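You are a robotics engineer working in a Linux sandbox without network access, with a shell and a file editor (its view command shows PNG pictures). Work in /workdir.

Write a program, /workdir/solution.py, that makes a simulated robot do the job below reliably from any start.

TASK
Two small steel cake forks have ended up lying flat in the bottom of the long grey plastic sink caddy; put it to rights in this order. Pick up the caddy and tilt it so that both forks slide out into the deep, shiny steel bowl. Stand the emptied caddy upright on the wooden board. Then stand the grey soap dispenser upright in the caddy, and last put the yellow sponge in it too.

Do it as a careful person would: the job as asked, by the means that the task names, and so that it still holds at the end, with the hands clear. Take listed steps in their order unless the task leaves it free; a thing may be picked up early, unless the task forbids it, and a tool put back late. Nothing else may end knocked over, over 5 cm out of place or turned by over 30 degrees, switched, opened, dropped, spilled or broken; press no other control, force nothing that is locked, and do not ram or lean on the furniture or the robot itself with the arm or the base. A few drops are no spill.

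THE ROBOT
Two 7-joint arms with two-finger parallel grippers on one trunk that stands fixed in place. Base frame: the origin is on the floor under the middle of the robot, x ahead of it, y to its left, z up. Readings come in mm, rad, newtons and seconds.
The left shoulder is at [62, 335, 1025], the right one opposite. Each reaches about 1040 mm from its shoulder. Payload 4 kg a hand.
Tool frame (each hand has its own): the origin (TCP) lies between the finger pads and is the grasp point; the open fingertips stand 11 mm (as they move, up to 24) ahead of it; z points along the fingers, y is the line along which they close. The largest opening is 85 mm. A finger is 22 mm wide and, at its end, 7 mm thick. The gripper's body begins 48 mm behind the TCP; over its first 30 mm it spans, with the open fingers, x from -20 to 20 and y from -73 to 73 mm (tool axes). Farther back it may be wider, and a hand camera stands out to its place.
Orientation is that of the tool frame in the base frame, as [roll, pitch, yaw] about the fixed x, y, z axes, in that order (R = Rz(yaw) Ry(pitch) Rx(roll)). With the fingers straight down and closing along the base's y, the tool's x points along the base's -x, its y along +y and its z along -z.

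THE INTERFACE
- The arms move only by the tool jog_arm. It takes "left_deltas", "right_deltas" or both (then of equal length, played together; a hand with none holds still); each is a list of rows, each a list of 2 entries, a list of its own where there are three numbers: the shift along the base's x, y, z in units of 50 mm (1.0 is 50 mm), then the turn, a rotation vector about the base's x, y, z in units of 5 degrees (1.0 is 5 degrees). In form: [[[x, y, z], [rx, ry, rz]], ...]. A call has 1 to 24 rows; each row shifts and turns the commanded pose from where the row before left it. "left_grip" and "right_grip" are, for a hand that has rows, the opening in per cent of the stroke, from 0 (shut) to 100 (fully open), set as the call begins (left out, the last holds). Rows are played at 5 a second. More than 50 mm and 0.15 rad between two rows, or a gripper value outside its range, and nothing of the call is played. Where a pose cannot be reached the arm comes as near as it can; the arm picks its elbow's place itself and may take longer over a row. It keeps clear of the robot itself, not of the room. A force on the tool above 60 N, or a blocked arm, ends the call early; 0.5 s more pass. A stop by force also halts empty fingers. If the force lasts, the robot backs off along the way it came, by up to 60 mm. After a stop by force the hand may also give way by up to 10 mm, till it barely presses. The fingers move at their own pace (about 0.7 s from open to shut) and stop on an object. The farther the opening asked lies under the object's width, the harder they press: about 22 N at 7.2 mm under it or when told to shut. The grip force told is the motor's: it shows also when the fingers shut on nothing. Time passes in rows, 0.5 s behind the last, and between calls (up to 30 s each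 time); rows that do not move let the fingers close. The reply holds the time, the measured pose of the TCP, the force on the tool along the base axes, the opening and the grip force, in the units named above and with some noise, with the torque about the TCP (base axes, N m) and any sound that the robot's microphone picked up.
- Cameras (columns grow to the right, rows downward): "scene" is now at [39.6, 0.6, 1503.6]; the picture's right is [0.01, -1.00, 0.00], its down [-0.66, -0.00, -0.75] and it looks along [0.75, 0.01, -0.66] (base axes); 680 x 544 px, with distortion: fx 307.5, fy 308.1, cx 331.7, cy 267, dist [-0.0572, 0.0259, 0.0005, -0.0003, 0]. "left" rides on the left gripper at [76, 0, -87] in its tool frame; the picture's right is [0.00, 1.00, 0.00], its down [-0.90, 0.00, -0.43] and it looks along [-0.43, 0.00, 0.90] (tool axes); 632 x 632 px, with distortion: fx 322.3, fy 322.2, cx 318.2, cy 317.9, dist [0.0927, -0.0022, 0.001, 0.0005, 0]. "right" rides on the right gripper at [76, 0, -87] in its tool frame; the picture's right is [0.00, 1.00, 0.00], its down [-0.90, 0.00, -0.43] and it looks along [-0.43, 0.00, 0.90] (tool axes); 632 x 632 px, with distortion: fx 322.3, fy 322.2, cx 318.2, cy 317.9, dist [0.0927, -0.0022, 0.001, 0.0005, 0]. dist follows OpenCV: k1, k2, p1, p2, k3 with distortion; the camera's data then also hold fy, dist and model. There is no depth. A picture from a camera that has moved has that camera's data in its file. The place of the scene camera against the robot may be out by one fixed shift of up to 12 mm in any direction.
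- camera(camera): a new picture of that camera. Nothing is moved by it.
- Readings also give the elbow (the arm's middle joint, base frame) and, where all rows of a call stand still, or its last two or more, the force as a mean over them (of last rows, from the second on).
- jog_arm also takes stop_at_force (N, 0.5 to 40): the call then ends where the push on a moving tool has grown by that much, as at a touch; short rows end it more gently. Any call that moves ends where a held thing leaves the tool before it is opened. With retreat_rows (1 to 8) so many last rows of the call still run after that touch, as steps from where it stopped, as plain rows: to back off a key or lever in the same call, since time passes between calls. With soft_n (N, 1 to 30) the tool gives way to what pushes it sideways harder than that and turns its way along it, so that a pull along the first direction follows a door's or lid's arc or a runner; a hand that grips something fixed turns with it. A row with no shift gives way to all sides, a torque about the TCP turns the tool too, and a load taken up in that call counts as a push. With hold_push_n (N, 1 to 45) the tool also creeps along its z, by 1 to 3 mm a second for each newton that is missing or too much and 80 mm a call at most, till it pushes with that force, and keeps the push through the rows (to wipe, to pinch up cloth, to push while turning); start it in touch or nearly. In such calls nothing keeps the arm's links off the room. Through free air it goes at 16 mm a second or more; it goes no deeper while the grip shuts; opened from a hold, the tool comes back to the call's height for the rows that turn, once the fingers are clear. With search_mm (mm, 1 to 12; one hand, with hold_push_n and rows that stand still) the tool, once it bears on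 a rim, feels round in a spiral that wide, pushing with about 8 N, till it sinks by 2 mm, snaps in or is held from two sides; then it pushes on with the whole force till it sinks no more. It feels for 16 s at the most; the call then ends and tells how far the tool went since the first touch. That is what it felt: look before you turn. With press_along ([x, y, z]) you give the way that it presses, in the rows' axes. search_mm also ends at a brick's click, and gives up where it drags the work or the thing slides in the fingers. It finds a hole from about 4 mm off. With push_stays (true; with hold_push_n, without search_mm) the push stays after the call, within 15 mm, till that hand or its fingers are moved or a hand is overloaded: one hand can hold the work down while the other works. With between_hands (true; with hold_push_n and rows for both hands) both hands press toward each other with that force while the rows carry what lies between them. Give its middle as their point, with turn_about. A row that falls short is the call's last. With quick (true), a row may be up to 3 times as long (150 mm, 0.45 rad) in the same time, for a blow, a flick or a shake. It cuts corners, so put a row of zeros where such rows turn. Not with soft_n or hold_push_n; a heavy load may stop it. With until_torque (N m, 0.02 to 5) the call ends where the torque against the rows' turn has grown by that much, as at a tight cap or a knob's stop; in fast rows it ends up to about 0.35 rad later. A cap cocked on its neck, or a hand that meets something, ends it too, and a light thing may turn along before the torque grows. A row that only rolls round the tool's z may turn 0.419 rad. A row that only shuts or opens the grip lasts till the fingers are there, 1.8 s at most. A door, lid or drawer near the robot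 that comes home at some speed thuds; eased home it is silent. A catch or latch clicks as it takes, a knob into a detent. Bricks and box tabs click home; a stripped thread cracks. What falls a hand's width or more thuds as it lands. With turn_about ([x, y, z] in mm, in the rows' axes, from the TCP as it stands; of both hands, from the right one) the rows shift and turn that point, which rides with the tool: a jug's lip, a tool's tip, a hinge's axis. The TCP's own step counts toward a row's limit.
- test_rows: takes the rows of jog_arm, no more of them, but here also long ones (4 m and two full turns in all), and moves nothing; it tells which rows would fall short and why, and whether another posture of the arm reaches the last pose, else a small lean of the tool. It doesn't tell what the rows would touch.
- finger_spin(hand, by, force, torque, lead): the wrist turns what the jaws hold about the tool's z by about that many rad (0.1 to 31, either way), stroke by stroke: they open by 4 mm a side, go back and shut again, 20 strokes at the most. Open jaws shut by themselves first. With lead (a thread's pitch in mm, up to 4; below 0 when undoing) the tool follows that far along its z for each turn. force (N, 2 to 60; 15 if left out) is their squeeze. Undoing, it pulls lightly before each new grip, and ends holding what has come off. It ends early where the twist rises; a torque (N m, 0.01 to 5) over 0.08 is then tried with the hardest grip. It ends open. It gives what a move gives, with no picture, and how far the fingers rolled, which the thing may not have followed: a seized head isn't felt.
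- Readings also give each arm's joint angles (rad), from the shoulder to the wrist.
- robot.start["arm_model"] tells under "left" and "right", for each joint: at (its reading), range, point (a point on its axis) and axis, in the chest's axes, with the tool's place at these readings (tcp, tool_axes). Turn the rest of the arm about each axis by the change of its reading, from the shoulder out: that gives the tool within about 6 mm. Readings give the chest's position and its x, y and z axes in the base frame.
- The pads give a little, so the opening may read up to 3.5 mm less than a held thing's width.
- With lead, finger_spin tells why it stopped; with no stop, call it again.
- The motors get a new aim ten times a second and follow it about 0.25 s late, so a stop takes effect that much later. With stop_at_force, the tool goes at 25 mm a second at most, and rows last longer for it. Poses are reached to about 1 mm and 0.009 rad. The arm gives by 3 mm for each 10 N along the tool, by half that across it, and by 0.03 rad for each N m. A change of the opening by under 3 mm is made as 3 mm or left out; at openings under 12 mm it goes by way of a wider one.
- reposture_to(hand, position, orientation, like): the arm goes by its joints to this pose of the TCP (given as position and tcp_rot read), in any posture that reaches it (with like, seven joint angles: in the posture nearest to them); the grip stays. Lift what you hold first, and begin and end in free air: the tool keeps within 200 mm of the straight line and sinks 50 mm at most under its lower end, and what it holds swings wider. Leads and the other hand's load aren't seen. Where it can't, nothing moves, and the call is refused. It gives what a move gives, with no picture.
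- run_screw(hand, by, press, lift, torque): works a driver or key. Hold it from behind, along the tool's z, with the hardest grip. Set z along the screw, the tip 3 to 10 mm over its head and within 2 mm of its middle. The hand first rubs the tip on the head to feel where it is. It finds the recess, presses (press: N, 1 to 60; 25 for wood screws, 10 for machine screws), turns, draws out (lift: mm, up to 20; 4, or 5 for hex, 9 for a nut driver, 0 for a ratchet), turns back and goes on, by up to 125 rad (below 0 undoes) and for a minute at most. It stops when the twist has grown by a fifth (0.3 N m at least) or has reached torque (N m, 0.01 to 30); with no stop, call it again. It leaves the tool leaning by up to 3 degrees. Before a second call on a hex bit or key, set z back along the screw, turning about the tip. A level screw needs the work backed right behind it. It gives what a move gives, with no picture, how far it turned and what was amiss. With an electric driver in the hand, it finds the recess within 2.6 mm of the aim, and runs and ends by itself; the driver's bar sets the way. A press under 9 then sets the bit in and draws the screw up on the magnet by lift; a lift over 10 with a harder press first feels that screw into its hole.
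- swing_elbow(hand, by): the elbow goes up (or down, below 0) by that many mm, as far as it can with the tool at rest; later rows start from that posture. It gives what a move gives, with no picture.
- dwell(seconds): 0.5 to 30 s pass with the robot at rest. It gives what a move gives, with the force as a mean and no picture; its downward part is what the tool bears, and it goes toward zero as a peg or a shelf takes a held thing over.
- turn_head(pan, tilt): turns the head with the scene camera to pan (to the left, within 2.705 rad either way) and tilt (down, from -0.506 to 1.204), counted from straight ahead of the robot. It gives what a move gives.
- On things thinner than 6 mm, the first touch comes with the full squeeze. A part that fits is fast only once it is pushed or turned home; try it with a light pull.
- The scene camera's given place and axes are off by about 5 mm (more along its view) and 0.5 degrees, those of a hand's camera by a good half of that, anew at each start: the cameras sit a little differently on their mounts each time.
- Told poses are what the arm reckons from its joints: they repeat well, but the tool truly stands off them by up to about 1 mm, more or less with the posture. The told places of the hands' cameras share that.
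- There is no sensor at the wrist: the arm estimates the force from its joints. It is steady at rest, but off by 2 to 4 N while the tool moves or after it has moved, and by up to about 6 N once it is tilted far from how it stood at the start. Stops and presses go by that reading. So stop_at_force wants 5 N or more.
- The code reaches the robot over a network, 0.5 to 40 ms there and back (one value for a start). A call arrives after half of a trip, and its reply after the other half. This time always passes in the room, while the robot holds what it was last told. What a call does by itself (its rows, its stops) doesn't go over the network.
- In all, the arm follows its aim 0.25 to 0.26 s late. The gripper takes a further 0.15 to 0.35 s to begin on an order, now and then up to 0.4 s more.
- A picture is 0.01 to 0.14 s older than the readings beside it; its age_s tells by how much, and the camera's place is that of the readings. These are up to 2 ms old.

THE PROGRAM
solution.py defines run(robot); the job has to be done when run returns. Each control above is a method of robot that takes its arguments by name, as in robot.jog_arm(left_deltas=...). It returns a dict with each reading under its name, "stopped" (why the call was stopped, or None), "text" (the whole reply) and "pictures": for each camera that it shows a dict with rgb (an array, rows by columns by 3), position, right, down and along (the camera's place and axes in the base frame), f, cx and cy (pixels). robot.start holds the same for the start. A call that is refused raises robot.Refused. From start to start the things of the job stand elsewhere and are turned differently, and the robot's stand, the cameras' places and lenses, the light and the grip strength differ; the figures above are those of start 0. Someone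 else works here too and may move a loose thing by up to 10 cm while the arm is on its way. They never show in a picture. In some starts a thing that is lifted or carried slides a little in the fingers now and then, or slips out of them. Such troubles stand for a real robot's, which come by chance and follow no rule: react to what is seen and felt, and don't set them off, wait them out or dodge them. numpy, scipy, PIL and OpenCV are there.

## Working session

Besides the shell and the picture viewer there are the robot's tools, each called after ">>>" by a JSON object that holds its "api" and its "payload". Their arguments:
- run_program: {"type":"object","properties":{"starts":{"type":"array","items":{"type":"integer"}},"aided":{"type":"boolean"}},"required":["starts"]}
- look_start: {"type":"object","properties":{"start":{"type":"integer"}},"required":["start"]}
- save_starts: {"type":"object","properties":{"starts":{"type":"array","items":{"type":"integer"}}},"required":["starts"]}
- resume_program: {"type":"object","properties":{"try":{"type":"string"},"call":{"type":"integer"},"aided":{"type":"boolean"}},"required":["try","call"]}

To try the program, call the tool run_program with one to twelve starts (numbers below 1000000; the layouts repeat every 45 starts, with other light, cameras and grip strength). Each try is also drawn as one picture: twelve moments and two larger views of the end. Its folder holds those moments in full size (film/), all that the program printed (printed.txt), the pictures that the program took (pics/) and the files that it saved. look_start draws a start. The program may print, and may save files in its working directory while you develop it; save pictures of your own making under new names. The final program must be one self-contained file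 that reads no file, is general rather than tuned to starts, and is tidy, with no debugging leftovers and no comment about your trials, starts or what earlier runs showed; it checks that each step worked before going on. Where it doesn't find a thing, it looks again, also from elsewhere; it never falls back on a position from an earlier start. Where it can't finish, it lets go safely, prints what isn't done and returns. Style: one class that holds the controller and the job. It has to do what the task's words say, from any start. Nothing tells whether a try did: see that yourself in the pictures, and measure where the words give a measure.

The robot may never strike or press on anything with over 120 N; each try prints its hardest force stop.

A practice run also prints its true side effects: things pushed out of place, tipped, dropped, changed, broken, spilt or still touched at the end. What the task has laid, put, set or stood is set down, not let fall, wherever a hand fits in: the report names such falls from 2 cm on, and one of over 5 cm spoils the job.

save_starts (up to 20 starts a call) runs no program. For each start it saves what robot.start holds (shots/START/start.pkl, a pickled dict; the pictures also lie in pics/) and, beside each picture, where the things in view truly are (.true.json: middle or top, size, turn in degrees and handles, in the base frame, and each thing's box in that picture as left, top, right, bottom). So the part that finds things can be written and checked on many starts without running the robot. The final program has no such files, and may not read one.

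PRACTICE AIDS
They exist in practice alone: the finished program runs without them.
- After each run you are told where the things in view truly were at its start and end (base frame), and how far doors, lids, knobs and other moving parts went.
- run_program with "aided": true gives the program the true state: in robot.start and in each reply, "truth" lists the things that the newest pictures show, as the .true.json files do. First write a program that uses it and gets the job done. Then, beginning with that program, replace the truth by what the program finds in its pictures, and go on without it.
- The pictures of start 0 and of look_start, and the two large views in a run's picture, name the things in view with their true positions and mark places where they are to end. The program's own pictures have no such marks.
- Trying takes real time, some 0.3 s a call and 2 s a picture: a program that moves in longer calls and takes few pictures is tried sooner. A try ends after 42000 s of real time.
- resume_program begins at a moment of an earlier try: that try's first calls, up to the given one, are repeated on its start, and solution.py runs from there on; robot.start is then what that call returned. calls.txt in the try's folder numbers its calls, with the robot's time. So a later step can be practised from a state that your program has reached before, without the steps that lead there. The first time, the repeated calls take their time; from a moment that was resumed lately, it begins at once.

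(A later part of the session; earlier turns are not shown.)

```bash
cd /workdir; ls; ls src dev runs; wc -l src/*; cat src/00_head.py
```

```text
dev
pics
runs
shots
solution.py
src
start0
dev:
base.py
cab.py
common.py
fake.py
fitik.py
kin.py
log.pkl
meas.py
mont.py
ortho.py
overlay.py
plantest.py
spheres.py
summ.py

runs:
003_start4
004_start4
005_start4
006_start12
006_start16
007_start16

src:
00_head.py
10_ctl.py
20_plan.py
30_aided.py
40_job.py
90_tail.py
91_devtail.py
  229 src/00_head.py
  151 src/10_ctl.py
  244 src/20_plan.py
   26 src/30_aided.py
   74 src/40_job.py
    3 src/90_tail.py
   17 src/91_devtail.py
  744 total
"""Empty the sink caddy into the steel bowl, stand it on the board and stock it.

Lengths are in mm. A pose is a 4x4 matrix in the base frame; a thing's own frame
has its origin in the middle of its foot, x along its length and z up.
"""
import itertools

import cv2
import numpy as np
from scipy import ndimage, optimize
from scipy.spatial.transform import Rotation

HANDS = ("left", "right")
COUNTER = 900.0
STROKE = 85.0

# Sizes of the things: length, width, height.
CADDY = (204.0, 90.0, 55.0)
CADDY_WALL = 6.0
BOARD = (190.0, 145.0, 12.0)
SPONGE = (52.0, 46.0, 30.0)
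BOWL_RADIUS, BOWL_HEIGHT = 73.0, 111.0
BOTTLE_PROFILE = ((0.0, 28.0), (80.0, 28.0), (114.0, 12.0), (125.0, 12.0))  # height, radius

# What each thing fills, as upright blocks: x0, x1, y0, y1, z0, z1, corner radius.
SOLIDS = {
    "caddy": ((-102, 102, 36, 45, 0, 55, 0), (-102, 102, -45, -36, 0, 55, 0),
              (93, 102, -45, 45, 0, 55, 0), (-102, -93, -45, 45, 0, 55, 0),
              (-95, 95, -38, 38, 0, 9, 0)),
    "bowl": ((-60, 60, -60, 60, 0, 55, 60), (-75, 75, -75, 75, 55, 111, 75)),
    "board": ((-95, 95, -73, 73, 0, 12, 0),),
    "sponge": ((-26, 26, -23, 23, 0, 30, 0),),
    "dispenser": ((-28, 28, -28, 28, 0, 92, 28), (-19, 19, -19, 19, 92, 146, 19),
                  (-13, 47, -12, 12, 146, 162, 5)),
}

# The kitchen's fittings, in a frame at the inner corner of the counter's edge with x across
# the sink's run and y along it. Where that frame lies is measured anew from the pictures.
SINK = (268.0, 355.0, 180.0)  # x, y, radius
WORKTOP = ((0, 600, -600, 1200, 0, 900, 0), (-900, 600, -600, 0, 0, 900, 0))
FITTINGS = (
    (580, 700, -700, 1200, 0, 2500, 0), (-900, 700, -700, -575, 0, 2500, 0),  # walls
    (295, 600, -600, 305, 1375, 2500, 0), (-900, 600, -600, -305, 1375, 2500, 0),  # wall units
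    (-560, 360, -600, -410, 1090, 1400, 0),  # shelf
    (272, 600, -385, 10, 900, 1025, 15), (305, 420, -120, -5, 900, 1100, 40),  # rack, spoons
    (140, 272, -440, -308, 900, 1065, 66),  # stacked bowls
    (-275, -20, -490, -305, 900, 1055, 20), (-700, -290, -560, -235, 900, 1140, 30),  # glassware
    (-700, -510, -260, -90, 900, 980, 60),  # cup and saucer
    (478, 528, 352, 404, 900, 1200, 25), (300, 520, 360, 402, 1110, 1215, 20),  # tap
    (298, 345, 362, 408, 1040, 1130, 23),  # spout
    (480, 516, 305, 360, 938, 974, 5), (404, 500, 298, 319, 950, 976, 8),  # lever
    (410, 580, 560, 740, 900, 1150, 80), (20, 240, 590, 830, 900, 960, 30),  # plant, cloth
    (0, 600, 800, 1200, 900, 1000, 0), (90, 330, 880, 1200, 900, 1120, 50),  # hob, pot
)
TRUNK = ((-150, 115, -400, 400, 0, 900, 20), (-130, 110, -110, 110, 900, 1620, 90))

# How each thing is held: its width in the fingers, the opening to come and go with, the squeeze.
HOLDS = {"caddy": (6.0, 28.0, 0.0), "dispenser": (56.0, 78.0, 0.0), "sponge": (42.0, 54.0, 36.0)}
STANDOFF = 100.0  # how far back along the fingers a grasp begins and ends
CARRY_HEIGHTS = (75, 135)
POUR_TILTS = (70, 82, 94, 106, 118)
POUR_BACK = 88.0  # the end of the caddy's floor stays this far short of the bowl's middle
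POUR_GAP = 12.0
UNFIT = 100.0  # a plan that costs this much collides or is out of reach


class GiveUp(Exception):
    """A step cannot be finished."""


def pose(position=(0, 0, 0), yaw=0.0, pitch=0.0, roll=0.0):
    """Poses from positions and angles in degrees; the arguments broadcast."""
    position = np.asarray(position, float)
    angles = np.stack(np.broadcast_arrays(roll, pitch, yaw, position[..., 0])[:3], -1)
    out = np.zeros(angles.shape[:-1] + (4, 4))
    turns = Rotation.from_euler("xyz", angles.reshape(-1, 3), degrees=True).as_matrix()
    out[..., :3, :3] = turns.reshape(angles.shape + (3,))
    out[..., :3, 3] = position
    out[..., 3, 3] = 1
    return out


def tool_pose(position, heading, lean):
    """A hand leaning from the vertical toward a heading; its camera is on the heading's side."""
    return pose(position, heading, -np.asarray(lean, float), 180.0)


def inverse(poses):
    return np.linalg.inv(poses)


def apply(poses, points):
    """Points (k, 3) given in the frames of poses (..., 4, 4), as (..., k, 3)."""
    return np.asarray(points, float) @ poses[..., :3, :3].swapaxes(-1, -2) + poses[..., None, :3, 3]


def shifted(poses, shift):
    out = np.array(poses)
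    out[..., :3, 3] += shift
    return out


def yaw_of(poses):
    return np.degrees(np.arctan2(poses[..., 1, 0], poses[..., 0, 0]))


def tilt_of(poses):
    return np.degrees(np.arccos(np.clip(poses[..., 2, 2], -1, 1)))


def turn_between(a, b):
    """Rotation vectors, about the base's axes, that take the poses a to the poses b."""
    turn = b[..., :3, :3] @ a[..., :3, :3].swapaxes(-1, -2)
    return Rotation.from_matrix(turn.reshape(-1, 3, 3)).as_rotvec().reshape(turn.shape[:-1])


def glide(a, b, steps, long_way=False):
    """The poses (..., steps, 4, 4) after a, up to b, shifting and turning evenly."""
    a, b = np.broadcast_arrays(a, b)
    turn = turn_between(a, b)
    angle = np.linalg.norm(turn, axis=-1, keepdims=True) + 1e-9
    turn = turn * np.where(np.asarray(long_way)[..., None], 1 - 2 * np.pi / angle, 1)
    share = np.arange(1, steps + 1)[:, None] / steps
    part = turn[..., None, :] * share
    turns = Rotation.from_rotvec(part.reshape(-1, 3)).as_matrix().reshape(part.shape + (3,))
    out = np.repeat(a[..., None, :, :], steps, -3)
    out[..., :3, :3] = turns @ out[..., :3, :3]
    out[..., :3, 3] += (b - a)[..., None, :3, 3] * share
    return out


def combinations(*choices):
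    """All combinations of the choices, as one array for each of them."""
    return np.array(list(itertools.product(*choices)), float).T


def blocks(frame, bounds):
    """Rows of x, y, cosine, sine, half length, half width, corner radius, bottom, top."""
    bounds = np.array(bounds, float)
    middle = apply(frame, np.c_[bounds[:, 0:2].mean(1), bounds[:, 2:4].mean(1), bounds[:, 4]])
    yaw = np.full(len(bounds), np.radians(yaw_of(frame)))
    return np.c_[middle[:, :2], np.cos(yaw), np.sin(yaw), np.diff(bounds[:, 0:2]) / 2,
                 np.diff(bounds[:, 2:4]) / 2, bounds[:, 6], bounds[:, 4:6] + frame[2, 3]]


def clearance(centres, radii, obstacles):
    """The smallest gap between spheres (n, k, 3) and blocks, for each of the n."""
    gap = np.full(len(centres), 200.0)
    low, high = centres.min(0) - radii[:, None], centres.max(0) + radii[:, None]
    for x, y, cos, sin, long, wide, corner, bottom, top in obstacles:
        reach = np.abs([[cos, sin], [sin, cos]]) @ (long, wide)
        near = ((low < (x + reach[0] + 60, y + reach[1] + 60, top + 60))
                & (high > (x - reach[0] - 60, y - reach[1] - 60, bottom - 60))).all(1)
        if not near.any():
            continue
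        dx, dy, z = np.moveaxis(centres[:, near] - (x, y, 0), -1, 0)
        u = np.abs(dx * cos + dy * sin) - long + corner
        v = np.abs(dy * cos - dx * sin) - wide + corner
        flat = np.hypot(u.clip(0), v.clip(0)) + np.maximum(u, v).clip(None, 0) - corner
        high_by = np.maximum(bottom - z, z - top)
        away = np.hypot(flat.clip(0), high_by.clip(0)) + np.maximum(flat, high_by).clip(None, 0)
        gap = np.minimum(gap, (away - radii[near]).min(1))
    return gap


def fingertip(opening):
    """How far the fingertips stand ahead of the TCP."""
    return np.sqrt(57.1 ** 2 - (opening / 2 - 4.9) ** 2) - 32.0


def hand_spheres(opening):
    """Spheres (x, y, z, radius) in the tool frame that cover the hand and its camera."""
    tip, half = fingertip(opening), opening / 2
    spheres = [(0, 0, -68, 20), (0, 0, -112, 42), (0, 0, -155, 45), (0, 0, -205, 47),
               (0, 0, -255, 48), (0, 0, -308, 52), (83, 0, -98, 27), (58, 0, -155, 22)]
    for side in (-1, 1):
        spheres += [(x, side * (half + 3.5), tip - back, 3.8)
                    for x in (-7.5, 7.5) for back in (3.5, 14, 25)]
        spheres += [(x, side * (half + 7), tip - 36, 7) for x in (-6, 6)]
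        spheres += [(0, side * (half + 13), tip - 52, 15), (0, side * 25, -68, 20),
                    (0, side * (46 + opening / 7), -66, 17), (0, side * 50, -86, 18),
                    (58, side * 30, -155, 20)]
    return np.array(spheres, float)


def load_spheres(name):
    """Spheres (x, y, z, radius) in a thing's frame that outline it while it is carried."""
    if name == "caddy":
        return np.c_[combinations((-92, -46, 0, 46, 92), (-35, 35), (10, 45)).T, np.full(20, 10.0)]
    if name == "sponge":
        return np.c_[combinations((-13, 13), (-10, 10), (15,)).T, np.full(4, 15.0)]
    return np.array([(0, 0, 18, 28), (0, 0, 70, 28), (0, 0, 112, 18), (0, 0, 152, 13),
                     (34, 0, 152, 13)], float)


def lowest(places, name):
    spheres = load_spheres(name)
    if name == "dispenser":
        return np.minimum(places[..., 2, 3], apply(places, spheres[:, :3])[..., 2].min(-1) - 18)
    return (apply(places, spheres[:, :3])[..., 2] - spheres[:, 3]).min(-1)


def raised(places, name, floor):
    """The places, moved up or down until the thing's lowest point is at the floor."""
    return shifted(places, (floor - lowest(places, name))[..., None] * (0, 0, 1))


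def penalty(gap, comfortable):
    """Nothing for a comfortable gap, rising as it narrows, unfit once it is gone."""
    return np.where(gap < 0, UNFIT - gap, 10 * (1 - gap / comfortable).clip(0) ** 2)


def cheapest(cost, count):
    order = np.argsort(cost)[:count]
    return order[cost[order] < UNFIT]


def backed(tools, distance):
    return tools @ pose((0, 0, -distance))


def chain(start, *goals_and_steps):
    """One path from start through (goal, steps) legs."""
    legs = []
    for goal, steps in goals_and_steps:
        legs.append(glide(start, goal, steps))
        start = goal
    return np.concatenate(legs, -3)
```

```bash
cd /workdir; cat src/10_ctl.py src/20_plan.py
```

```text
class CaddyJob:
    """Controller of the two arms and the job that they do."""

    def __init__(self, robot):
        self.robot = robot
        self.state = robot.start
        self.arms = {hand: self.read_arm(hand) for hand in HANDS}
        self.home = {hand: self.joints(hand) for hand in HANDS}
        self.random = np.random.default_rng(0)
        self.room = None
        self.things = {}
        self.held = None  # name, hand and the thing's pose in the tool frame

    # ------------------------------------------------------------------ readings and moves

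    def call(self, control, **arguments):
        reply = getattr(self.robot, control)(**arguments)
        if "left_position" in reply:
            self.state = reply
        return reply

    def tool(self, hand):
        roll, pitch, yaw = np.degrees(self.state[hand + "_tcp_rot"])
        return pose(self.state[hand + "_position"], yaw, pitch, roll)

    def joints(self, hand):
        return np.array(self.state[hand + "_joint angles"], float)

    def opening(self, hand):
        return float(np.clip(self.state[hand + "_grip_width"], 0, STROKE))

    @staticmethod
    def rows(start, path, stride, sweep):
        """Rows that follow a path of poses, each at most stride mm and sweep rad long."""
        path = np.concatenate([start[None], path.reshape(-1, 4, 4)])
        lengths = np.maximum(np.linalg.norm(np.diff(path[:, :3, 3], axis=0), axis=1) / stride,
                             np.linalg.norm(turn_between(path[:-1], path[1:]), axis=1) / sweep)
        fine = np.concatenate([path[:1]] + [glide(a, b, 16) for a, b in zip(path, path[1:])])
        along = np.r_[0, np.cumsum(np.repeat(lengths / 16 + 1e-9, 16))]
        marks = np.linspace(0, along[-1], int(along[-1]) + 2)
        index = np.interp(marks, along, np.arange(len(fine)))
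        first = index.astype(int).clip(0, len(fine) - 2)
        share = (index - first)[:, None]
        stops = fine[first]
        stops[:, :3, :3] = Rotation.from_rotvec(
            turn_between(stops, fine[first + 1]) * share).as_matrix() @ stops[:, :3, :3]
        stops[:, :3, 3] += (fine[first + 1] - fine[first])[:, :3, 3] * share
        return np.stack([np.diff(stops[:, :3, 3], axis=0) / 50,
                         np.degrees(turn_between(stops[:-1], stops[1:])) / 5], 1).tolist()

    def follow(self, hand, path, stride=30.0, sweep=0.1, **options):
        """Moves a hand along a path; tells whether it came to the end."""
        rows = self.rows(self.tool(hand), path, stride, sweep)
        for first in range(0, len(rows), 24):
            reply = self.call("jog_arm", **{hand + "_deltas": rows[first:first + 24]}, **options)
            if reply["stopped"] or "out of reach" in reply["text"]:
                break
        return self.is_at(hand, path.reshape(-1, 4, 4)[-1])

    def is_at(self, hand, goal):
        tool = self.tool(hand)
        return (np.linalg.norm(tool[:3, 3] - goal[:3, 3]) < 5
                and np.linalg.norm(turn_between(tool, goal)) < 0.04)

    def grip(self, hand, opening):
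        still = [[[0, 0, 0], [0, 0, 0]]] * 4
        self.call("jog_arm", **{hand + "_deltas": still, hand + "_grip": 100 * opening / STROKE})
        return self.opening(hand)

    # -------------------------------------------------------------------------- kinematics

    def read_arm(self, hand):
        model = self.robot.start["arm_model"][hand]
        chest = pose(self.robot.start["chest position"])
        chest[:3, :3] = np.transpose(self.robot.start["chest axes"])
        tool = pose(model["tcp"])
        tool[:3, :3] = Rotation.from_matrix(np.transpose(model["tool_axes"])).as_matrix()
        axes = np.array(model["axis"]) @ chest[:3, :3].T
        axes /= np.linalg.norm(axes, axis=1, keepdims=True)
        return {"at": np.array(model["at"]), "range": np.array(model["range"]), "axes": axes,
                "cross": np.cross(np.eye(3), axes[:, None]), "tool": chest @ tool,
                "points": apply(chest, model["point"])}

    def forward(self, hand, q):
        """Tool poses, joint places and joint axes for the postures q (n, 7)."""
        arm = self.arms[hand]
        frame = np.tile(np.eye(4), (len(q), 1, 1))
        step = frame.copy()
        points, axes = [], []
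        for angle, point, axis, cross in zip((q - arm["at"]).T[..., None, None],
                                             arm["points"], arm["axes"], arm["cross"]):
            points.append(frame[:, :3, :3] @ point + frame[:, :3, 3])
            axes.append(frame[:, :3, :3] @ axis)
            turn = np.eye(3) + np.sin(angle) * cross + (1 - np.cos(angle)) * (cross @ cross)
            step[:, :3, :3], step[:, :3, 3] = turn, point - turn @ point
            frame = frame @ step
        return frame @ arm["tool"], np.stack(points, 1), np.stack(axes, 1)

    def solve(self, hand, q, goals, rounds):
        """Postures near q that reach the goals, and by how many mm each misses."""
        low, high = self.arms[hand]["range"].T
        for turn in range(rounds + 1):
            tools, points, axes = self.forward(hand, q)
            error = np.c_[(goals - tools)[:, :3, 3] / 400, turn_between(tools, goals)]
            if turn == rounds:
                return q, 400 * np.linalg.norm(error, axis=1)
            moves = np.concatenate([np.cross(axes, tools[:, None, :3, 3] - points) / 400, axes], 2)
            gram = moves.swapaxes(1, 2) @ moves + 1e-3 * np.eye(6)
            change = (moves @ np.linalg.solve(gram, error[..., None]))[..., 0]
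            change *= 0.5 / np.abs(change).max(1, keepdims=True).clip(0.5)
            q = (q + change).clip(low, high)

    def postures(self, hand, goals):
        """Several elbow-up postures for each goal: the goals' indices and the postures."""
        arm = self.arms[hand]
        shoulder = arm["points"][1]
        wrists = apply(goals, [(0, 0, -310)])[:, 0] - shoulder
        within = np.flatnonzero(np.linalg.norm(wrists, axis=1) < 730)
        bearing = np.arctan2(wrists[within, 1], wrists[within, 0]) * arm["axes"][0, 2]
        swivel, flip = combinations((-0.8, 0, 0.8), (-1, 1))
        seeds = np.zeros((len(within), len(flip), 7))
        seeds[..., 0] = bearing[:, None] + swivel
        seeds[..., 1], seeds[..., 2], seeds[..., 3] = 0.5, swivel * self.handedness(hand), 1.3
        seeds[..., 5] = 0.7 * flip
        index = np.repeat(within, len(flip))
        if not len(index):
            return index, np.zeros((0, 7))
        q = seeds.reshape(-1, 7)
        for _ in range(3):
            tools, _, axes = self.forward(hand, q)
            spin = (turn_between(tools, goals[index]) * axes[:, 6]).sum(1)
            q[:, 6] = (q[:, 6] + spin + np.pi) % (2 * np.pi) - np.pi
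            q, miss = self.solve(hand, q, goals[index], 6)
        return index[miss < 1], q[miss < 1]

    def handedness(self, hand):
        arm = self.arms[hand]
        upper_arm = arm["points"][3] - arm["points"][1]
        return -np.sign(arm["axes"][0, 2] * (arm["axes"][2] @ upper_arm))

    def body(self, hand, q, opening):
        """Centres (n, k, 3) and radii of spheres that cover an arm from above its shoulder on."""
        tools, points, _ = self.forward(hand, q)
        shoulder, elbow, wrist = points[:, 1:2], points[:, 3:4], points[:, 5:6]
        upper = shoulder + (elbow - shoulder) * np.linspace(0.45, 1, 5)[:, None]
        fore = elbow + (wrist - elbow) * np.linspace(0.2, 0.8, 4)[:, None]
        spheres = hand_spheres(opening)
        return (np.concatenate([upper, fore, apply(tools, spheres[:, :3])], 1),
                np.r_[[58.0] * 5, [52.0] * 4, spheres[:, 3]])

    # ---------------------------------------------------------------------------- planning

    def surroundings(self, hand):
        """The blocks of everything that stays put while this hand works."""
        other = HANDS[hand == "left"]
        centres, radii = self.body(other, self.joints(other)[None], self.opening(other))
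        bulky = [(x - r, x + r, y - r, y + r, z - r, z + r, r)
                 for (x, y, z), r in zip(centres[0], radii + 10) if r > 24]
        return np.concatenate([blocks(self.room, FITTINGS), blocks(pose(), [*TRUNK, *bulky])])

    def strain(self, hand, q, opening, fixed, load=None, near=(), absent=()):
        """The cost of postures for coming close to things or to the joints' ends.

        load is a carried thing's name and its poses in the tool frame. The hand may come as
        close as it likes to the things in near; those in absent are left out.
        """
        centres, radii = self.body(hand, q, opening)
        low, high = self.arms[hand]["range"].T
        cost = penalty(np.minimum(q - low, high - q).min(1) - 0.04, 0.4)
        cost += penalty(q[:, 3] - 0.3, 0.4)
        bulky = radii > 10
        cost += penalty(clearance(centres[:, bulky], radii[bulky], blocks(self.room, WORKTOP)) - 6, 30)
        cost += penalty(centres[:, 4, 2] - 1120, 120)
        cost += penalty(clearance(centres, radii, fixed), 40)
        if load:
            spheres = load_spheres(load[0])
            carried = apply(self.forward(hand, q)[0] @ load[1], spheres[:, :3])
            absent = (*absent, load[0])
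            cost += penalty(clearance(carried, spheres[:, 3], fixed) + 15, 30)
        for name, place in self.things.items():
            if name in absent:
                continue
            solid = blocks(place, SOLIDS[name])
            cost += penalty(clearance(centres, radii, solid), 4 if name in near else 30)
            if load and name not in near:
                cost += penalty(clearance(carried, spheres[:, 3], solid) + 5, 15)
        return cost

    def trace(self, hand, q, paths, opening, load=None, cost=0.0, **scene):
        """Follows paths (n, t, 4, 4) in thought; gives the last postures and the worst costs."""
        q, worst = q.copy(), np.zeros(len(q)) + cost
        fixed = self.surroundings(hand)
        for goals in paths.swapaxes(0, 1):
            live = np.flatnonzero(worst < UNFIT)
            if not len(live):
                break
            q[live], miss = self.solve(hand, q[live], goals[live], 2)
            carried = load and (load[0], np.broadcast_to(load[1], (len(q), 4, 4))[live])
            cost = self.strain(hand, q[live], opening, fixed, carried, **scene)
            worst[live] = np.maximum(worst[live], cost + UNFIT * (miss > 3))
        return q, worst

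    def routes(self, hand, goal, opening, load=None):
        """Ways through joint space from here to a posture, the best first."""
        here = self.joints(hand)
        low, high = self.arms[hand]["range"].T
        fixed = self.surroundings(hand)
        share = np.linspace(0, 1, 9)[1:, None]
        for spread, count in ((0.0, 1), (0.3, 150), (0.6, 400)):
            middle = self.random.uniform(0.2, 0.8, (count, 1)) * (goal - here) + here
            middle = (middle + spread * self.random.normal(size=(count, 7))).clip(low + 0.1, high - 0.1)
            steps = np.concatenate([here + (middle - here)[:, None] * share,
                                    middle[:, None] + (goal - middle)[:, None] * share], 1)
            ends = self.strain(hand, np.array([here, goal]), opening, fixed, load)
            costs = self.strain(hand, steps.reshape(-1, 7), opening, fixed, load).reshape(count, -1)
            length = np.linalg.norm(np.diff(steps, axis=1), axis=2).sum(1)
            cost = (costs.max(1) - ends.max()).clip(0) + length
            cost += UNFIT * (costs[:, 1:].max(1) >= UNFIT)
            for best in cheapest(cost, 2):
                if spread == 0 and cost[best] - length[best] < 2:
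                    yield [goal]
                elif spread:
                    yield [middle[best], goal]

    def travel(self, hand, goal, opening=None):
        """Takes an arm through free air to a posture; tells whether it got there."""
        if opening is not None and abs(self.opening(hand) - opening) > 3:
            self.grip(hand, opening)
        load = self.held and self.held[1] == hand and (self.held[0], self.held[2])
        for _ in range(3):
            route = next(self.routes(hand, goal, self.opening(hand), load), None)
            if route is None:
                return False
            if all(self.swing(hand, stop) for stop in route):
                return True
        return False

    def swing(self, hand, goal):
        """Goes straight through joint space, in legs so short that the arm takes no other way."""
        here = self.joints(hand)
        legs = int(np.abs(goal - here)[:6].max() / 0.7) + 1
        for stop in np.linspace(here, goal, legs + 1)[1:]:
            tool = self.forward(hand, stop[None])[0][0]
            try:
                reply = self.call("reposture_to", hand=hand, position=tool[:3, 3].tolist(),
                                  orientation=Rotation.from_matrix(tool[:3, :3]).as_euler("xyz").tolist(),
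                                  like=stop.tolist())
            except self.robot.Refused as refusal:
                print("REFUSED", refusal)
                return False
            if reply["stopped"]:
                return False
        return np.abs(self.joints(hand) - goal).max() < 0.5

    def make_room_for(self, hand):
        """Parks the other arm beside the trunk."""
        other = HANDS[hand == "left"]
        side = 1 if other == "left" else -1
        x, y, _ = self.tool(other)[:3, 3]
        if side * y > 300 and x < 400 and self.tool(other)[2, 3] > 1100:
            return
        x, heading = combinations((220, 300), range(0, 360, 45))
        self.go_to_best(other, tool_pose(np.c_[x, 0 * x + 430 * side, 0 * x + 1230], heading, 0))

    def go_to_best(self, hand, tools, extra=0.0, opening=None):
        """Takes a hand to whichever of some poses is easiest; tells whether it got to one."""
        index, q = self.postures(hand, tools)
        if not len(index):
            return False
        cost = self.strain(hand, q, opening or self.opening(hand), self.surroundings(hand))
        cost += np.broadcast_to(extra, len(tools))[index]
        cost += np.linalg.norm(q - self.joints(hand), axis=1)
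        return any(self.travel(hand, q[best], opening) for best in cheapest(cost, 3))

    def plan_grasp(self, name, grasps, liking, opening, onward):
        """Chooses hand, posture and grasp (a tool pose in the thing's frame) for a whole errand.

        onward(hand, postures, tool poses, the thing's poses in the tool) prices what follows.
        """
        options = []
        for hand in HANDS:
            tools = self.things[name] @ grasps
            index, first = self.postures(hand, backed(tools, STANDOFF))
            if not len(index):
                continue
            tools = tools[index]
            q, cost = self.trace(hand, first, glide(backed(tools, STANDOFF), tools, 5), opening,
                                 near=(name,))
            cost += liking[index]
            ranked = cheapest(cost, len(cost))
            kinds = np.c_[index, np.round(q[:, 2] / 0.8), np.sign(q[:, 5]), np.round(q[:, 6] / 3)][ranked]
            keep = ranked[np.sort(np.unique(kinds, axis=0, return_index=True)[1])][:24]
            if len(keep):
                rest = onward(hand, q[keep], tools[keep], inverse(grasps[index[keep]]))
                options += [(total, hand, first[k], grasps[index[k]])
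                            for k, total in zip(keep, cost[keep] + rest) if total < UNFIT]
        return sorted(options, key=lambda option: option[0])

    def plan_delivery(self, hand, q, tools, grips, name, goals, liking, near):
        """For each start, the cheapest way to carry a thing to one of the goals and let go.

        Gives the costs and the tool's paths down to where the thing stands.
        """
        start, goal, rise, long_way = combinations(
            range(len(q)), range(len(goals)), CARRY_HEIGHTS, (0, 1)).astype(int)
        begins, ends = (tools @ grips)[start], goals[goal]
        angle = np.linalg.norm(turn_between(begins, ends), axis=1)
        usable = (long_way == 0) | (angle > 2.2)
        start, goal, rise, long_way, begins, ends, angle = (
            values[usable] for values in (start, goal, rise, long_way, begins, ends, angle))
        floor = COUNTER + rise
        lifted = raised(begins, name, np.maximum(floor, lowest(begins, name)))
        above = raised(ends, name, np.maximum(floor, ends[:, 2, 3] + 70))
        across = glide(lifted, above, 12, long_way == 1)
        across = raised(across, name, np.linspace(lowest(lifted, name), lowest(above, name), 13).T[:, 1:])
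        carry = np.concatenate([glide(begins, lifted, 2), across], 1) @ inverse(grips)[start, None]
        down = glide(above, ends, 3) @ inverse(grips)[start, None]
        load, width = (name, grips[start]), HOLDS[name][0]
        q, first = self.trace(hand, q[start], carry, width, load)
        q, second = self.trace(hand, q, down, width, load, near=near, cost=first)
        away = glide(down[:, -1], backed(down[:, -1], STANDOFF), 3)
        _, third = self.trace(hand, q, away, HOLDS[name][1], near=near, absent=(name,), cost=second)
        cost = third + liking[goal] + 0.7 * np.where(long_way, 2 * np.pi - angle, angle) + rise / 100
        best = [np.flatnonzero(start == k)[cost[start == k].argmin()] for k in range(start.max() + 1)]
        return cost[best], np.concatenate([carry, down], 1)[best]

    def pouring_poses(self, heading, tilts):
        """Poses of the caddy with its lower end over the near side of the bowl's mouth."""
        bowl = self.things["bowl"][:3, 3]
        hinge = pose(bowl, np.asarray(heading, float)[..., None]) @ pose((-POUR_BACK, 0, 0), 0, tilts)
        places = hinge @ pose((CADDY_WALL - CADDY[0] / 2, 0, -CADDY_WALL))
        return raised(places, "caddy", bowl[2] + BOWL_HEIGHT + POUR_GAP)

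    def plan_pour(self, hand, q, tools, grips):
        """For each start, the cheapest way to pour and then to reach the board.

        Gives the costs, the tool's paths to the start of the pour and the pour's headings.
        """
        start, heading, long_way = combinations(range(len(q)), range(0, 360, 15), (0, 1))
        start = start.astype(int)
        begins, pours = (tools @ grips)[start], self.pouring_poses(heading, POUR_TILTS)
        angle = np.linalg.norm(turn_between(begins, pours[:, 0]), axis=1)
        floor = lowest(pours[:, 0], "caddy")
        lifted = raised(begins, "caddy", np.maximum(floor + 8, lowest(begins, "caddy")))
        across = glide(lifted, pours[:, 0], 14, long_way == 1)
        across = raised(across, "caddy", np.linspace(lowest(lifted, "caddy"), floor, 15).T[:, 1:])
        spills = tilt_of(across).max(1) > max(POUR_TILTS[0], tilt_of(begins).max()) + 5
        paths = np.concatenate([glide(begins, lifted, 3), across, pours[:, 1:]], 1)
        paths = paths @ inverse(grips)[start, None]
        q, cost = self.trace(hand, q[start], paths, HOLDS["caddy"][0], ("caddy", grips[start]),
                             cost=UNFIT * spills)
        cost += 0.7 * np.where(long_way, 2 * np.pi - angle, angle)
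        count = max(1, 24 // (start.max() + 1))
        keep = np.concatenate([np.flatnonzero(start == k)[np.argsort(cost[start == k])[:count]]
                               for k in range(start.max() + 1)])
        cost[keep] += self.plan_delivery(hand, q[keep], paths[keep, -1], grips[start[keep]],
                                         "caddy", *self.goals("caddy"))[0]
        best = keep.reshape(-1, count)[np.arange(len(keep) // count), cost[keep].reshape(-1, count).argmin(1)]
        return cost[best], paths[best, :1 - len(POUR_TILTS)], heading[best]

    def grasps(self, name):
        """Tool poses in a thing's frame by which it can be taken, and a cost for each."""
        if name == "caddy":
            end, side, lean, flipped = combinations((0, 180), (-1, 1), (15, 30, 40, 50), (0, 1))
            height = CADDY[2] - np.minimum(48 * np.cos(np.radians(lean)) - 20 * np.sin(np.radians(lean)) - 10, 12)
            wall = np.array(CADDY[:2]) / 2 - CADDY_WALL / 2 - 1
            turn = pose(yaw=180 * flipped)
            by_side = tool_pose(np.c_[0 * side - 55, side * wall[1], height], 0, lean) @ turn
            by_end = tool_pose(np.c_[0 * side - wall[0], 0 * side, height], 90 * side, lean) @ turn
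            liking = 0.04 * np.abs(lean - 35) + 3 * flipped
            return (np.concatenate([pose(yaw=end) @ by_side, pose(yaw=end) @ by_end]),
                    np.r_[liking, liking + 8])
        if name == "dispenser":
            heading, lean = combinations(range(0, 360, 12), (50, 60, 70, 80))
            return tool_pose((0, 0, 72), heading, lean), 0.04 * np.abs(lean - 65)
        heading, lean = combinations(range(0, 360, 90), (-25, -12, 0, 12, 25, 38))
        return tool_pose((0, 0, 29), heading, lean), 0.05 * np.abs(lean - 8)

    def goals(self, name):
        """Where a thing may end, a cost for each place, and what the hand comes near there."""
        if name == "caddy":
            yaw = np.arange(0, 360, 15)
            return (self.things["board"] @ pose((0, 0, BOARD[2]), yaw),
                    6 * np.abs(np.sin(np.radians(yaw))), ("board",))
        caddy = self.things["caddy"]
        if name == "dispenser":
            end, yaw = combinations((-1, 1), range(0, 360, 20))
            inward = (-end * np.cos(np.radians(yaw))).clip(0)
            return caddy @ pose(np.c_[50 * end, 0 * end, 0 * end + CADDY_WALL], yaw), 3 * inward, ("caddy",)
        end = -np.sign((inverse(caddy) @ self.things["dispenser"])[0, 3])
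        along, yaw = combinations((32, 44, 54), range(0, 360, 90))
        return (caddy @ pose(np.c_[along * end, 0 * yaw, 0 * yaw + CADDY_WALL], yaw),
                0.05 * np.abs(along - 44), ("caddy",))
```

```bash
cd /workdir; cat src/30_aided.py src/40_job.py src/90_tail.py src/91_devtail.py; cat dev/common.py dev/plantest.py dev/mont.py
```

```text
    NAMES={'caddy':'sink caddy','bowl':'small steel mixing bowl','board':'sandwich board','sponge':'dish sponge','dispenser':'washing-up liquid dispenser'}
    def take_truth(self, truth):
        T={t['name']:t for t in truth if 'centre' in t}
        for k,n in self.NAMES.items():
            if n in T and not (self.held and self.held[0]==k):
                t=T[n]
                if k=='sponge':
                    c=np.array(t['corners']); d=c[1]-c[0]
                    self.things[k]=pose((*t['centre'][:2],t['top_z']-30),np.degrees(np.arctan2(d[1],d[0]))+(0 if np.linalg.norm(d)>np.linalg.norm(c[2]-c[1]) else 90))
                else: self.things[k]=pose((*t['centre'][:2],t['foot_top_z'][0]),t['yaw']-90*(k=='dispenser'))
        return T
    def survey(self):
        T=self.take_truth(self.robot.start['truth']); sp=T['dish sponge']['centre']
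        self.room=(pose(yaw=45) if sp[1]>-500 else pose((sp[0]-450,0,0)))@pose((447,-480,0))
    def locate(self,name,hand):
        r=self.call('camera',camera=hand); self.take_truth(r['truth'])
    def check_load(self):
        name,hand,grip=self.held
        r=self.call('camera',camera=hand); T=self.take_truth(r['truth'])
        p=self.tool(hand)@grip; h={'caddy':27.5,'dispenser':62.5,'sponge':15}[name]
        t=T.get(self.NAMES[name],{})
        print('  load',name,'exp',apply(p,[(0,0,h)])[0].round(),yaw_of(p).round(),tilt_of(p).round(),'true',t.get('centre'),t.get('yaw'),t.get('tilt'),'w',self.opening(hand),self.state[hand+'_force'],self.state[hand+'_wrist_torque'])
        if name=='caddy':
            print('   forks',[(apply(inverse(p),[t['centre']])[0].round().tolist(),t['tilt']) for t in r['truth'] if t['name']=='cake fork'])
            self.call('camera',camera='scene')

    # --------------------------------------------------------------------------------- the job

    def grip_on(self, name, grasps):
        """The thing's poses in the tool frame; the caddy's x points away from the hand."""
        grips = inverse(grasps)
        return grips @ pose(yaw=180.0 * (grasps[..., 0, 3] > 0)) if name == "caddy" else grips

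    def pick_up(self, name):
        def onward(hand, q, tools, grips):
            if name == "caddy":
                return self.plan_pour(hand, q, tools, self.grip_on(name, inverse(grips)))[0]
            return self.plan_delivery(hand, q, tools, grips, name, *self.goals(name))[0]

        width, wide, squeeze = HOLDS[name]
        for _ in range(5):
            options = self.plan_grasp(name, *self.grasps(name), wide, onward)
            if not options:
                raise GiveUp(f"no way to take the {name}")
            _, hand, q, grasp = options[0]
            print("grasp", name, hand, grasp[:3, 3].round(), q.round(2))
            self.make_room_for(hand)
            if not self.travel(hand, q, wide):
                print("travel failed")
                continue
            self.locate(name, hand)
            goal = self.things[name] @ grasp
            self.follow(hand, np.array([backed(goal, STANDOFF), backed(goal, 40)]))
            self.locate(name, hand)
            self.follow(hand, goal, stride=12)
            print("width", self.grip(hand, squeeze), self.state[hand + "_force"], self.state[hand + "_grip_force"])
            self.held = (name, hand, self.grip_on(name, inverse(self.things[name]) @ self.tool(hand)))
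            return hand

    def pour(self, hand):
        self.follow(hand, shifted(self.tool(hand), (0, 0, 30)), stride=10)
        self.check_load()
        grip = self.held[2]
        cost, paths, headings = self.plan_pour(hand, self.joints(hand)[None], self.tool(hand)[None], grip[None])
        print("pour", cost, headings, self.joints(hand))
        print(self.follow(hand, paths[0], sweep=0.09))
        self.check_load()
        print(self.follow(hand, self.pouring_poses(headings[0], POUR_TILTS) @ inverse(grip), stride=10, sweep=0.04))
        print(self.state["text"].split("elbow")[-1][:400])
        self.check_load()

    def deliver(self, name, hand):
        cost, paths = self.plan_delivery(hand, self.joints(hand)[None], self.tool(hand)[None],
                                         self.held[2][None], name, *self.goals(name))
        print("deliver", cost, self.joints(hand))
        print(self.follow(hand, paths[0, :-3]))
        self.check_load()
        end = paths[0, -1]
        self.follow(hand, shifted(end, (0, 0, 20)), stride=15)
        self.follow(hand, end, stride=5, stop_at_force=10)
        print("down", self.state["stopped"], self.state[hand + "_force"], (self.tool(hand) - end)[:3, 3].round(1))
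        self.grip(hand, HOLDS[name][1])
        self.things[name], self.held = self.tool(hand) @ self.held[2], None
        self.follow(hand, backed(self.tool(hand), STANDOFF), stride=20)
        self.locate(name, hand)

    def run(self):
        try:
            self.survey()
            hand = self.pick_up("caddy")
            self.pour(hand)
            self.deliver("caddy", hand)
            for name in ("dispenser", "sponge"):
                hand = self.pick_up(name)
                self.follow(hand, shifted(self.tool(hand), (0, 0, 30)), stride=10)
                self.check_load()
                self.deliver(name, hand)
        except GiveUp as trouble:
            print("Not done:", trouble)


def run(robot):
    CaddyJob(robot).run()

class Logger:
    def __init__(s, robot):
        s.r=robot; s.start=robot.start; s.Refused=robot.Refused; s.log=[('start',{},{k:v for k,v in robot.start.items() if k!='pictures'})]
    def __getattr__(s, name):
        def f(**k):
            try: r=getattr(s.r,name)(**k)
            except s.Refused as e:
                s.log.append((name,k,{'refused':str(e)})); print('REFUSED',name,e); raise
            s.log.append((name,k,{a:b for a,b in r.items() if a!='pictures'}))
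            return r
        return f
def run(robot):
    import pickle
    L=Logger(robot); job=CaddyJob(L)
    try: job.run()
    finally: pickle.dump(L.log,open('log.pkl','wb'))
import json,pickle,os,sys
import numpy as np, cv2
W='/workdir'
def truth(s):
    T={}
    for c in ['scene','left','right']:
        j=json.load(open(f'{W}/shots/{s}/pics/000_{c}.true.json'))
        for t in j['things']:
            if 'centre' in t: T[t['name']]=t
    return T
def start(s): return pickle.load(open(f'{W}/shots/{s}/start.pkl','rb'))
def Rz(a): c,s=np.cos(a),np.sin(a); return np.array([[c,-s,0],[s,c,0],[0,0,1.]])
def room(s):
    "returns R,t with p_room=R p+t"
    sp=truth(s)['dish sponge']['centre']
    if sp[1]>-500: return Rz(-np.pi/4),np.zeros(3)
    return np.eye(3),np.array([450-sp[0],0,0.])
def loadpic(path):
    p=json.load(open(path[:-4]+'.json')); p['rgb']=cv2.imread(path)[:,:,::-1].copy()
    for k in('position','right','down','along','dist'): p[k]=np.array(p[k],float)
    return p
def proj(p,P):
    P=np.asarray(P,float); d=P-p['position']
    z=d@p['along']; x=d@p['right']/z; y=d@p['down']/z
    k1,k2,p1,p2,k3=p['dist']; r2=x*x+y*y; f=1+k1*r2+k2*r2*r2+k3*r2**3
    xd=x*f+2*p1*x*y+p2*(r2+2*x*x); yd=y*f+p1*(r2+2*y*y)+2*p2*x*y
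    u=np.stack([p['f']*xd+p['cx'],p['fy']*yd+p['cy']],-1)
    u[(z<1)|(r2>3)]=-1e4
    return u
def ray(p,uv):
    K=np.array([[p['f'],0,p['cx']],[0,p['fy'],p['cy']],[0,0,1]])
    n=cv2.undistortPoints(np.asarray(uv,float).reshape(-1,1,2),K,np.asarray(p['dist'],float)).reshape(-1,2)
    d=n[:,:1]*p['right']+n[:,1:]*p['down']+p['along']
    return d/np.linalg.norm(d,axis=1,keepdims=True)
def toroom(p,s):
    R,t=room(s); q=dict(p); q['position']=R@p['position']+t
    for k in('right','down','along'): q[k]=R@p[k]
    return q
def tri(rays):
    A=np.zeros((3,3));b=np.zeros(3)
    for o,d in rays:
        M=np.eye(3)-np.outer(d,d);A+=M;b+=M@o
    return np.linalg.solve(A,b)
from common import *
import time
exec(''.join(open(W+'/src/'+f).read() for f in('00_head.py','10_ctl.py','20_plan.py')))
NAMES={'caddy':'sink caddy','bowl':'small steel mixing bowl','board':'sandwich board','sponge':'dish sponge','dispenser':'washing-up liquid dispenser'}
def setup(s):
    class R: pass
    R.start=start(s); j=CaddyJob(R); Rr,t=room(s)
    M=np.eye(4);M[:3,:3]=Rr;M[:3,3]=t
    j.room=inverse(M)@pose((447,-480,0))
    for k,n in NAMES.items():
        T=truth(s)[n]; yaw=T.get('yaw',yaw_of(j.room)+90)
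        j.things[k]=pose((*T['centre'][:2],900),yaw-90*(k=='dispenser'))
    for h,y in(('left',430),('right',-430)):
        if abs(j.tool(h)[1,3])<300:
            i,q=j.postures(h,tool_pose((250,y,1230),np.array([0.]),0)); j.state[h+'_joint angles']=q[np.abs(q[:,2]).argmin()]
    return j
def desc(j,name,o):
    c,h,q,g=o; t=j.things[name]@g; z=t[:3,2]
    return '%5.1f %s g%s lean %2.0f az %4.0f cam%+d'%(c,h[0],g[:3,3].round().astype(int),np.degrees(np.arccos(-z[2])),np.degrees(np.arctan2(z[1],z[0])),np.sign(t[2,0]))
if __name__=='__main__':
  for s in map(int,sys.argv[1:]):
    j=setup(s); t=time.time(); G,L=j.grasps('caddy')
    def onward(h,q,tools,grips):
        flip=pose(yaw=180*(inverse(grips)[:,0,3]>0))
        return j.plan_pour(h,q,tools,grips@flip)[0]
    o=j.plan_grasp('caddy',G,L,28,onward)
    line='%2d %2d %s'%(s,len(o),desc(j,'caddy',o[0]) if o else 'NONE')
    j.things['caddy']=j.things['board']@pose((0,0,12))
    for name in('dispenser','sponge'):
        G,L=j.grasps(name)
        o=j.plan_grasp(name,G,L,HOLDS[name][1],lambda h,q,tools,grips:j.plan_delivery(h,q,tools,grips,name,*j.goals(name))[0])
        line+=' | %2d %s'%(len(o),desc(j,name,o[0]) if o else 'NONE')
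        j.things['dispenser']=j.things['caddy']@pose((50,0,6))
    print(line,'%.0fs'%(time.time()-t),flush=True)
import sys,cv2,glob,numpy as np
# mont.py cols scale files...
cols=int(sys.argv[1]); sc=float(sys.argv[2]); fs=sys.argv[3:]
ims=[]
for f in fs:
    i=cv2.imread(f); c=np.zeros((632,680,3),np.uint8) if any('scene' in g for g in fs) else np.zeros((632,632,3),np.uint8)
    if i.shape[0]>632 or i.shape[1]>c.shape[1]:
        k=min(632/i.shape[0],c.shape[1]/i.shape[1]); i=cv2.resize(i,None,fx=k,fy=k)
    c[:i.shape[0],:i.shape[1]]=i
    c=cv2.resize(c,None,fx=sc,fy=sc,interpolation=cv2.INTER_AREA); cv2.putText(c,f.split('/')[-1][:-4],(4,14),0,.45,(0,255,255)); ims.append(c)
while len(ims)%cols: ims.append(ims[0]*0)
cv2.imwrite('/workdir/pics/z.png',np.vstack([np.hstack(ims[i:i+cols]) for i in range(0,len(ims),cols)]))
```

```bash
cd /workdir; ls runs/006_start16 runs/006_start16/pics runs/006_start12/pics; python3 dev/mont.py 3 0.75 shots/0/pics/000_scene.png shots/0/pics/000_left.png shots/0/pics/000_right.png shots/16/pics/000_scene.png shots/16/pics/000_left.png shots/16/pics/000_right.png; cat dev/summ.py; cat shots/0/pics/000_scene.true.json | head -c 2500
```

```text
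runs/006_start12/pics:
000_left.json
000_left.png
000_right.json
000_right.png
000_scene.json
000_scene.png
009_left.json
009_left.png
011_left.json
011_left.png
016_left.json
016_left.png
017_scene.json
017_scene.png
019_left.json
019_left.png
020_scene.json
020_scene.png
022_left.json
022_left.png
023_scene.json
023_scene.png
026_left.json
026_left.png
027_scene.json
027_scene.png
033_left.json
033_left.png
038_left.json
038_left.png
040_left.json
040_left.png
045_left.json
045_left.png
048_left.json
048_left.png
054_left.json
054_left.png

runs/006_start16:
calls.txt
film
film.png
pics
printed.txt
solution.py

runs/006_start16/pics:
000_left.json
000_left.png
000_right.json
000_right.png
000_scene.json
000_scene.png
008_right.json
008_right.png
010_right.json
010_right.png
015_right.json
015_right.png
016_scene.json
016_scene.png
020_right.json
020_right.png
021_scene.json
021_scene.png
023_right.json
023_right.png
024_scene.json
024_scene.png
026_right.json
026_right.png
027_scene.json
027_scene.png
033_right.json
033_right.png
039_right.json
039_right.png
042_right.json
042_right.png
046_right.json
046_right.png
049_right.json
049_right.png
057_right.json
057_right.png
import json,sys,pickle,glob,os
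import numpy as np
def truth(s):
    T={}
    for c in ['scene','left','right']:
        j=json.load(open(f'shots/{s}/pics/000_{c}.true.json'))
        for t in j['things']:
            if 'centre' in t: T[t['name']]=t
    return T
if __name__=='__main__':
  for s in sorted(int(d) for d in os.listdir('shots')):
    T=truth(s)
    st=pickle.load(open(f'shots/{s}/start.pkl','rb'))
    def f(n):
        if n not in T: return '      --       '
        t=T[n]; return '%4d %4d %4d'%(t['centre'][0],t['centre'][1],t.get('yaw',0))
    print('%2d'%s,'pan %5.2f'%st['head pan, tilt'][0],'| sp',f('dish sponge'),'| cad',f('sink caddy'),'| bowl',f('small steel mixing bowl'),'| brd',f('sandwich board'),'| disp',f('washing-up liquid dispenser'), T['sink caddy']['size'] if 'sink caddy' in T else None)
{"time_s": 0.0, "things": [{"name": "sink caddy", "centre": [832.0, -47.0, 927.0], "size": [200.0, 85.0, 55.0], "yaw": -150.0, "tilt": 0, "foot_top_z": [900.0, 955.0], "box": [321, 212, 377, 262]}, {"name": "small steel mixing bowl", "centre": [709.0, 140.0, 956.0], "size": [145.0, 148.0, 111.0], "yaw": -45.0, "tilt": 0, "foot_top_z": [900.0, 1011.0], "box": [252, 224, 309, 278]}, {"name": "cake fork", "centre": [839.0, -59.0, 907.0], "size": [130.0, 22.0, 3.0], "yaw": -150.0, "tilt": 0, "foot_top_z": [906.0, 909.0], "box": [339, 229, 362, 249]}, {"name": "cake fork", "centre": [825.0, -34.0, 907.0], "size": [130.0, 22.0, 3.0], "yaw": -150.0, "tilt": 0, "foot_top_z": [906.0, 909.0]}, {"name": "sandwich board", "centre": [589.0, -211.0, 906.0], "size": [190.0, 145.0, 12.0], "yaw": 37.0, "tilt": 0, "foot_top_z": [900.0, 912.0], "box": [369, 267, 459, 335]}, {"name": "washing-up liquid dispenser", "centre": [848.0, 412.0, 963.0], "size": [56.0, 56.0, 125.0], "yaw": -21.0, "tilt": 0, "foot_top_z":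 [900.0, 1025.0], "box": [192, 219, 217, 247]}, {"name": "sink caddy", "top": [832.0, -47.0, 906.0], "size": [164.0, 49.0], "yaw": -150.0}, {"name": "dish sponge", "centre": [827.0, -191.0, 915.0], "corners": [[862.0, -193.0, 918.0], [825.0, -156.0, 912.0], [793.0, -189.0, 918.0], [829.0, -226.0, 912.0]], "top_z": 930.0, "box": [381, 231, 401, 250]}]}
```

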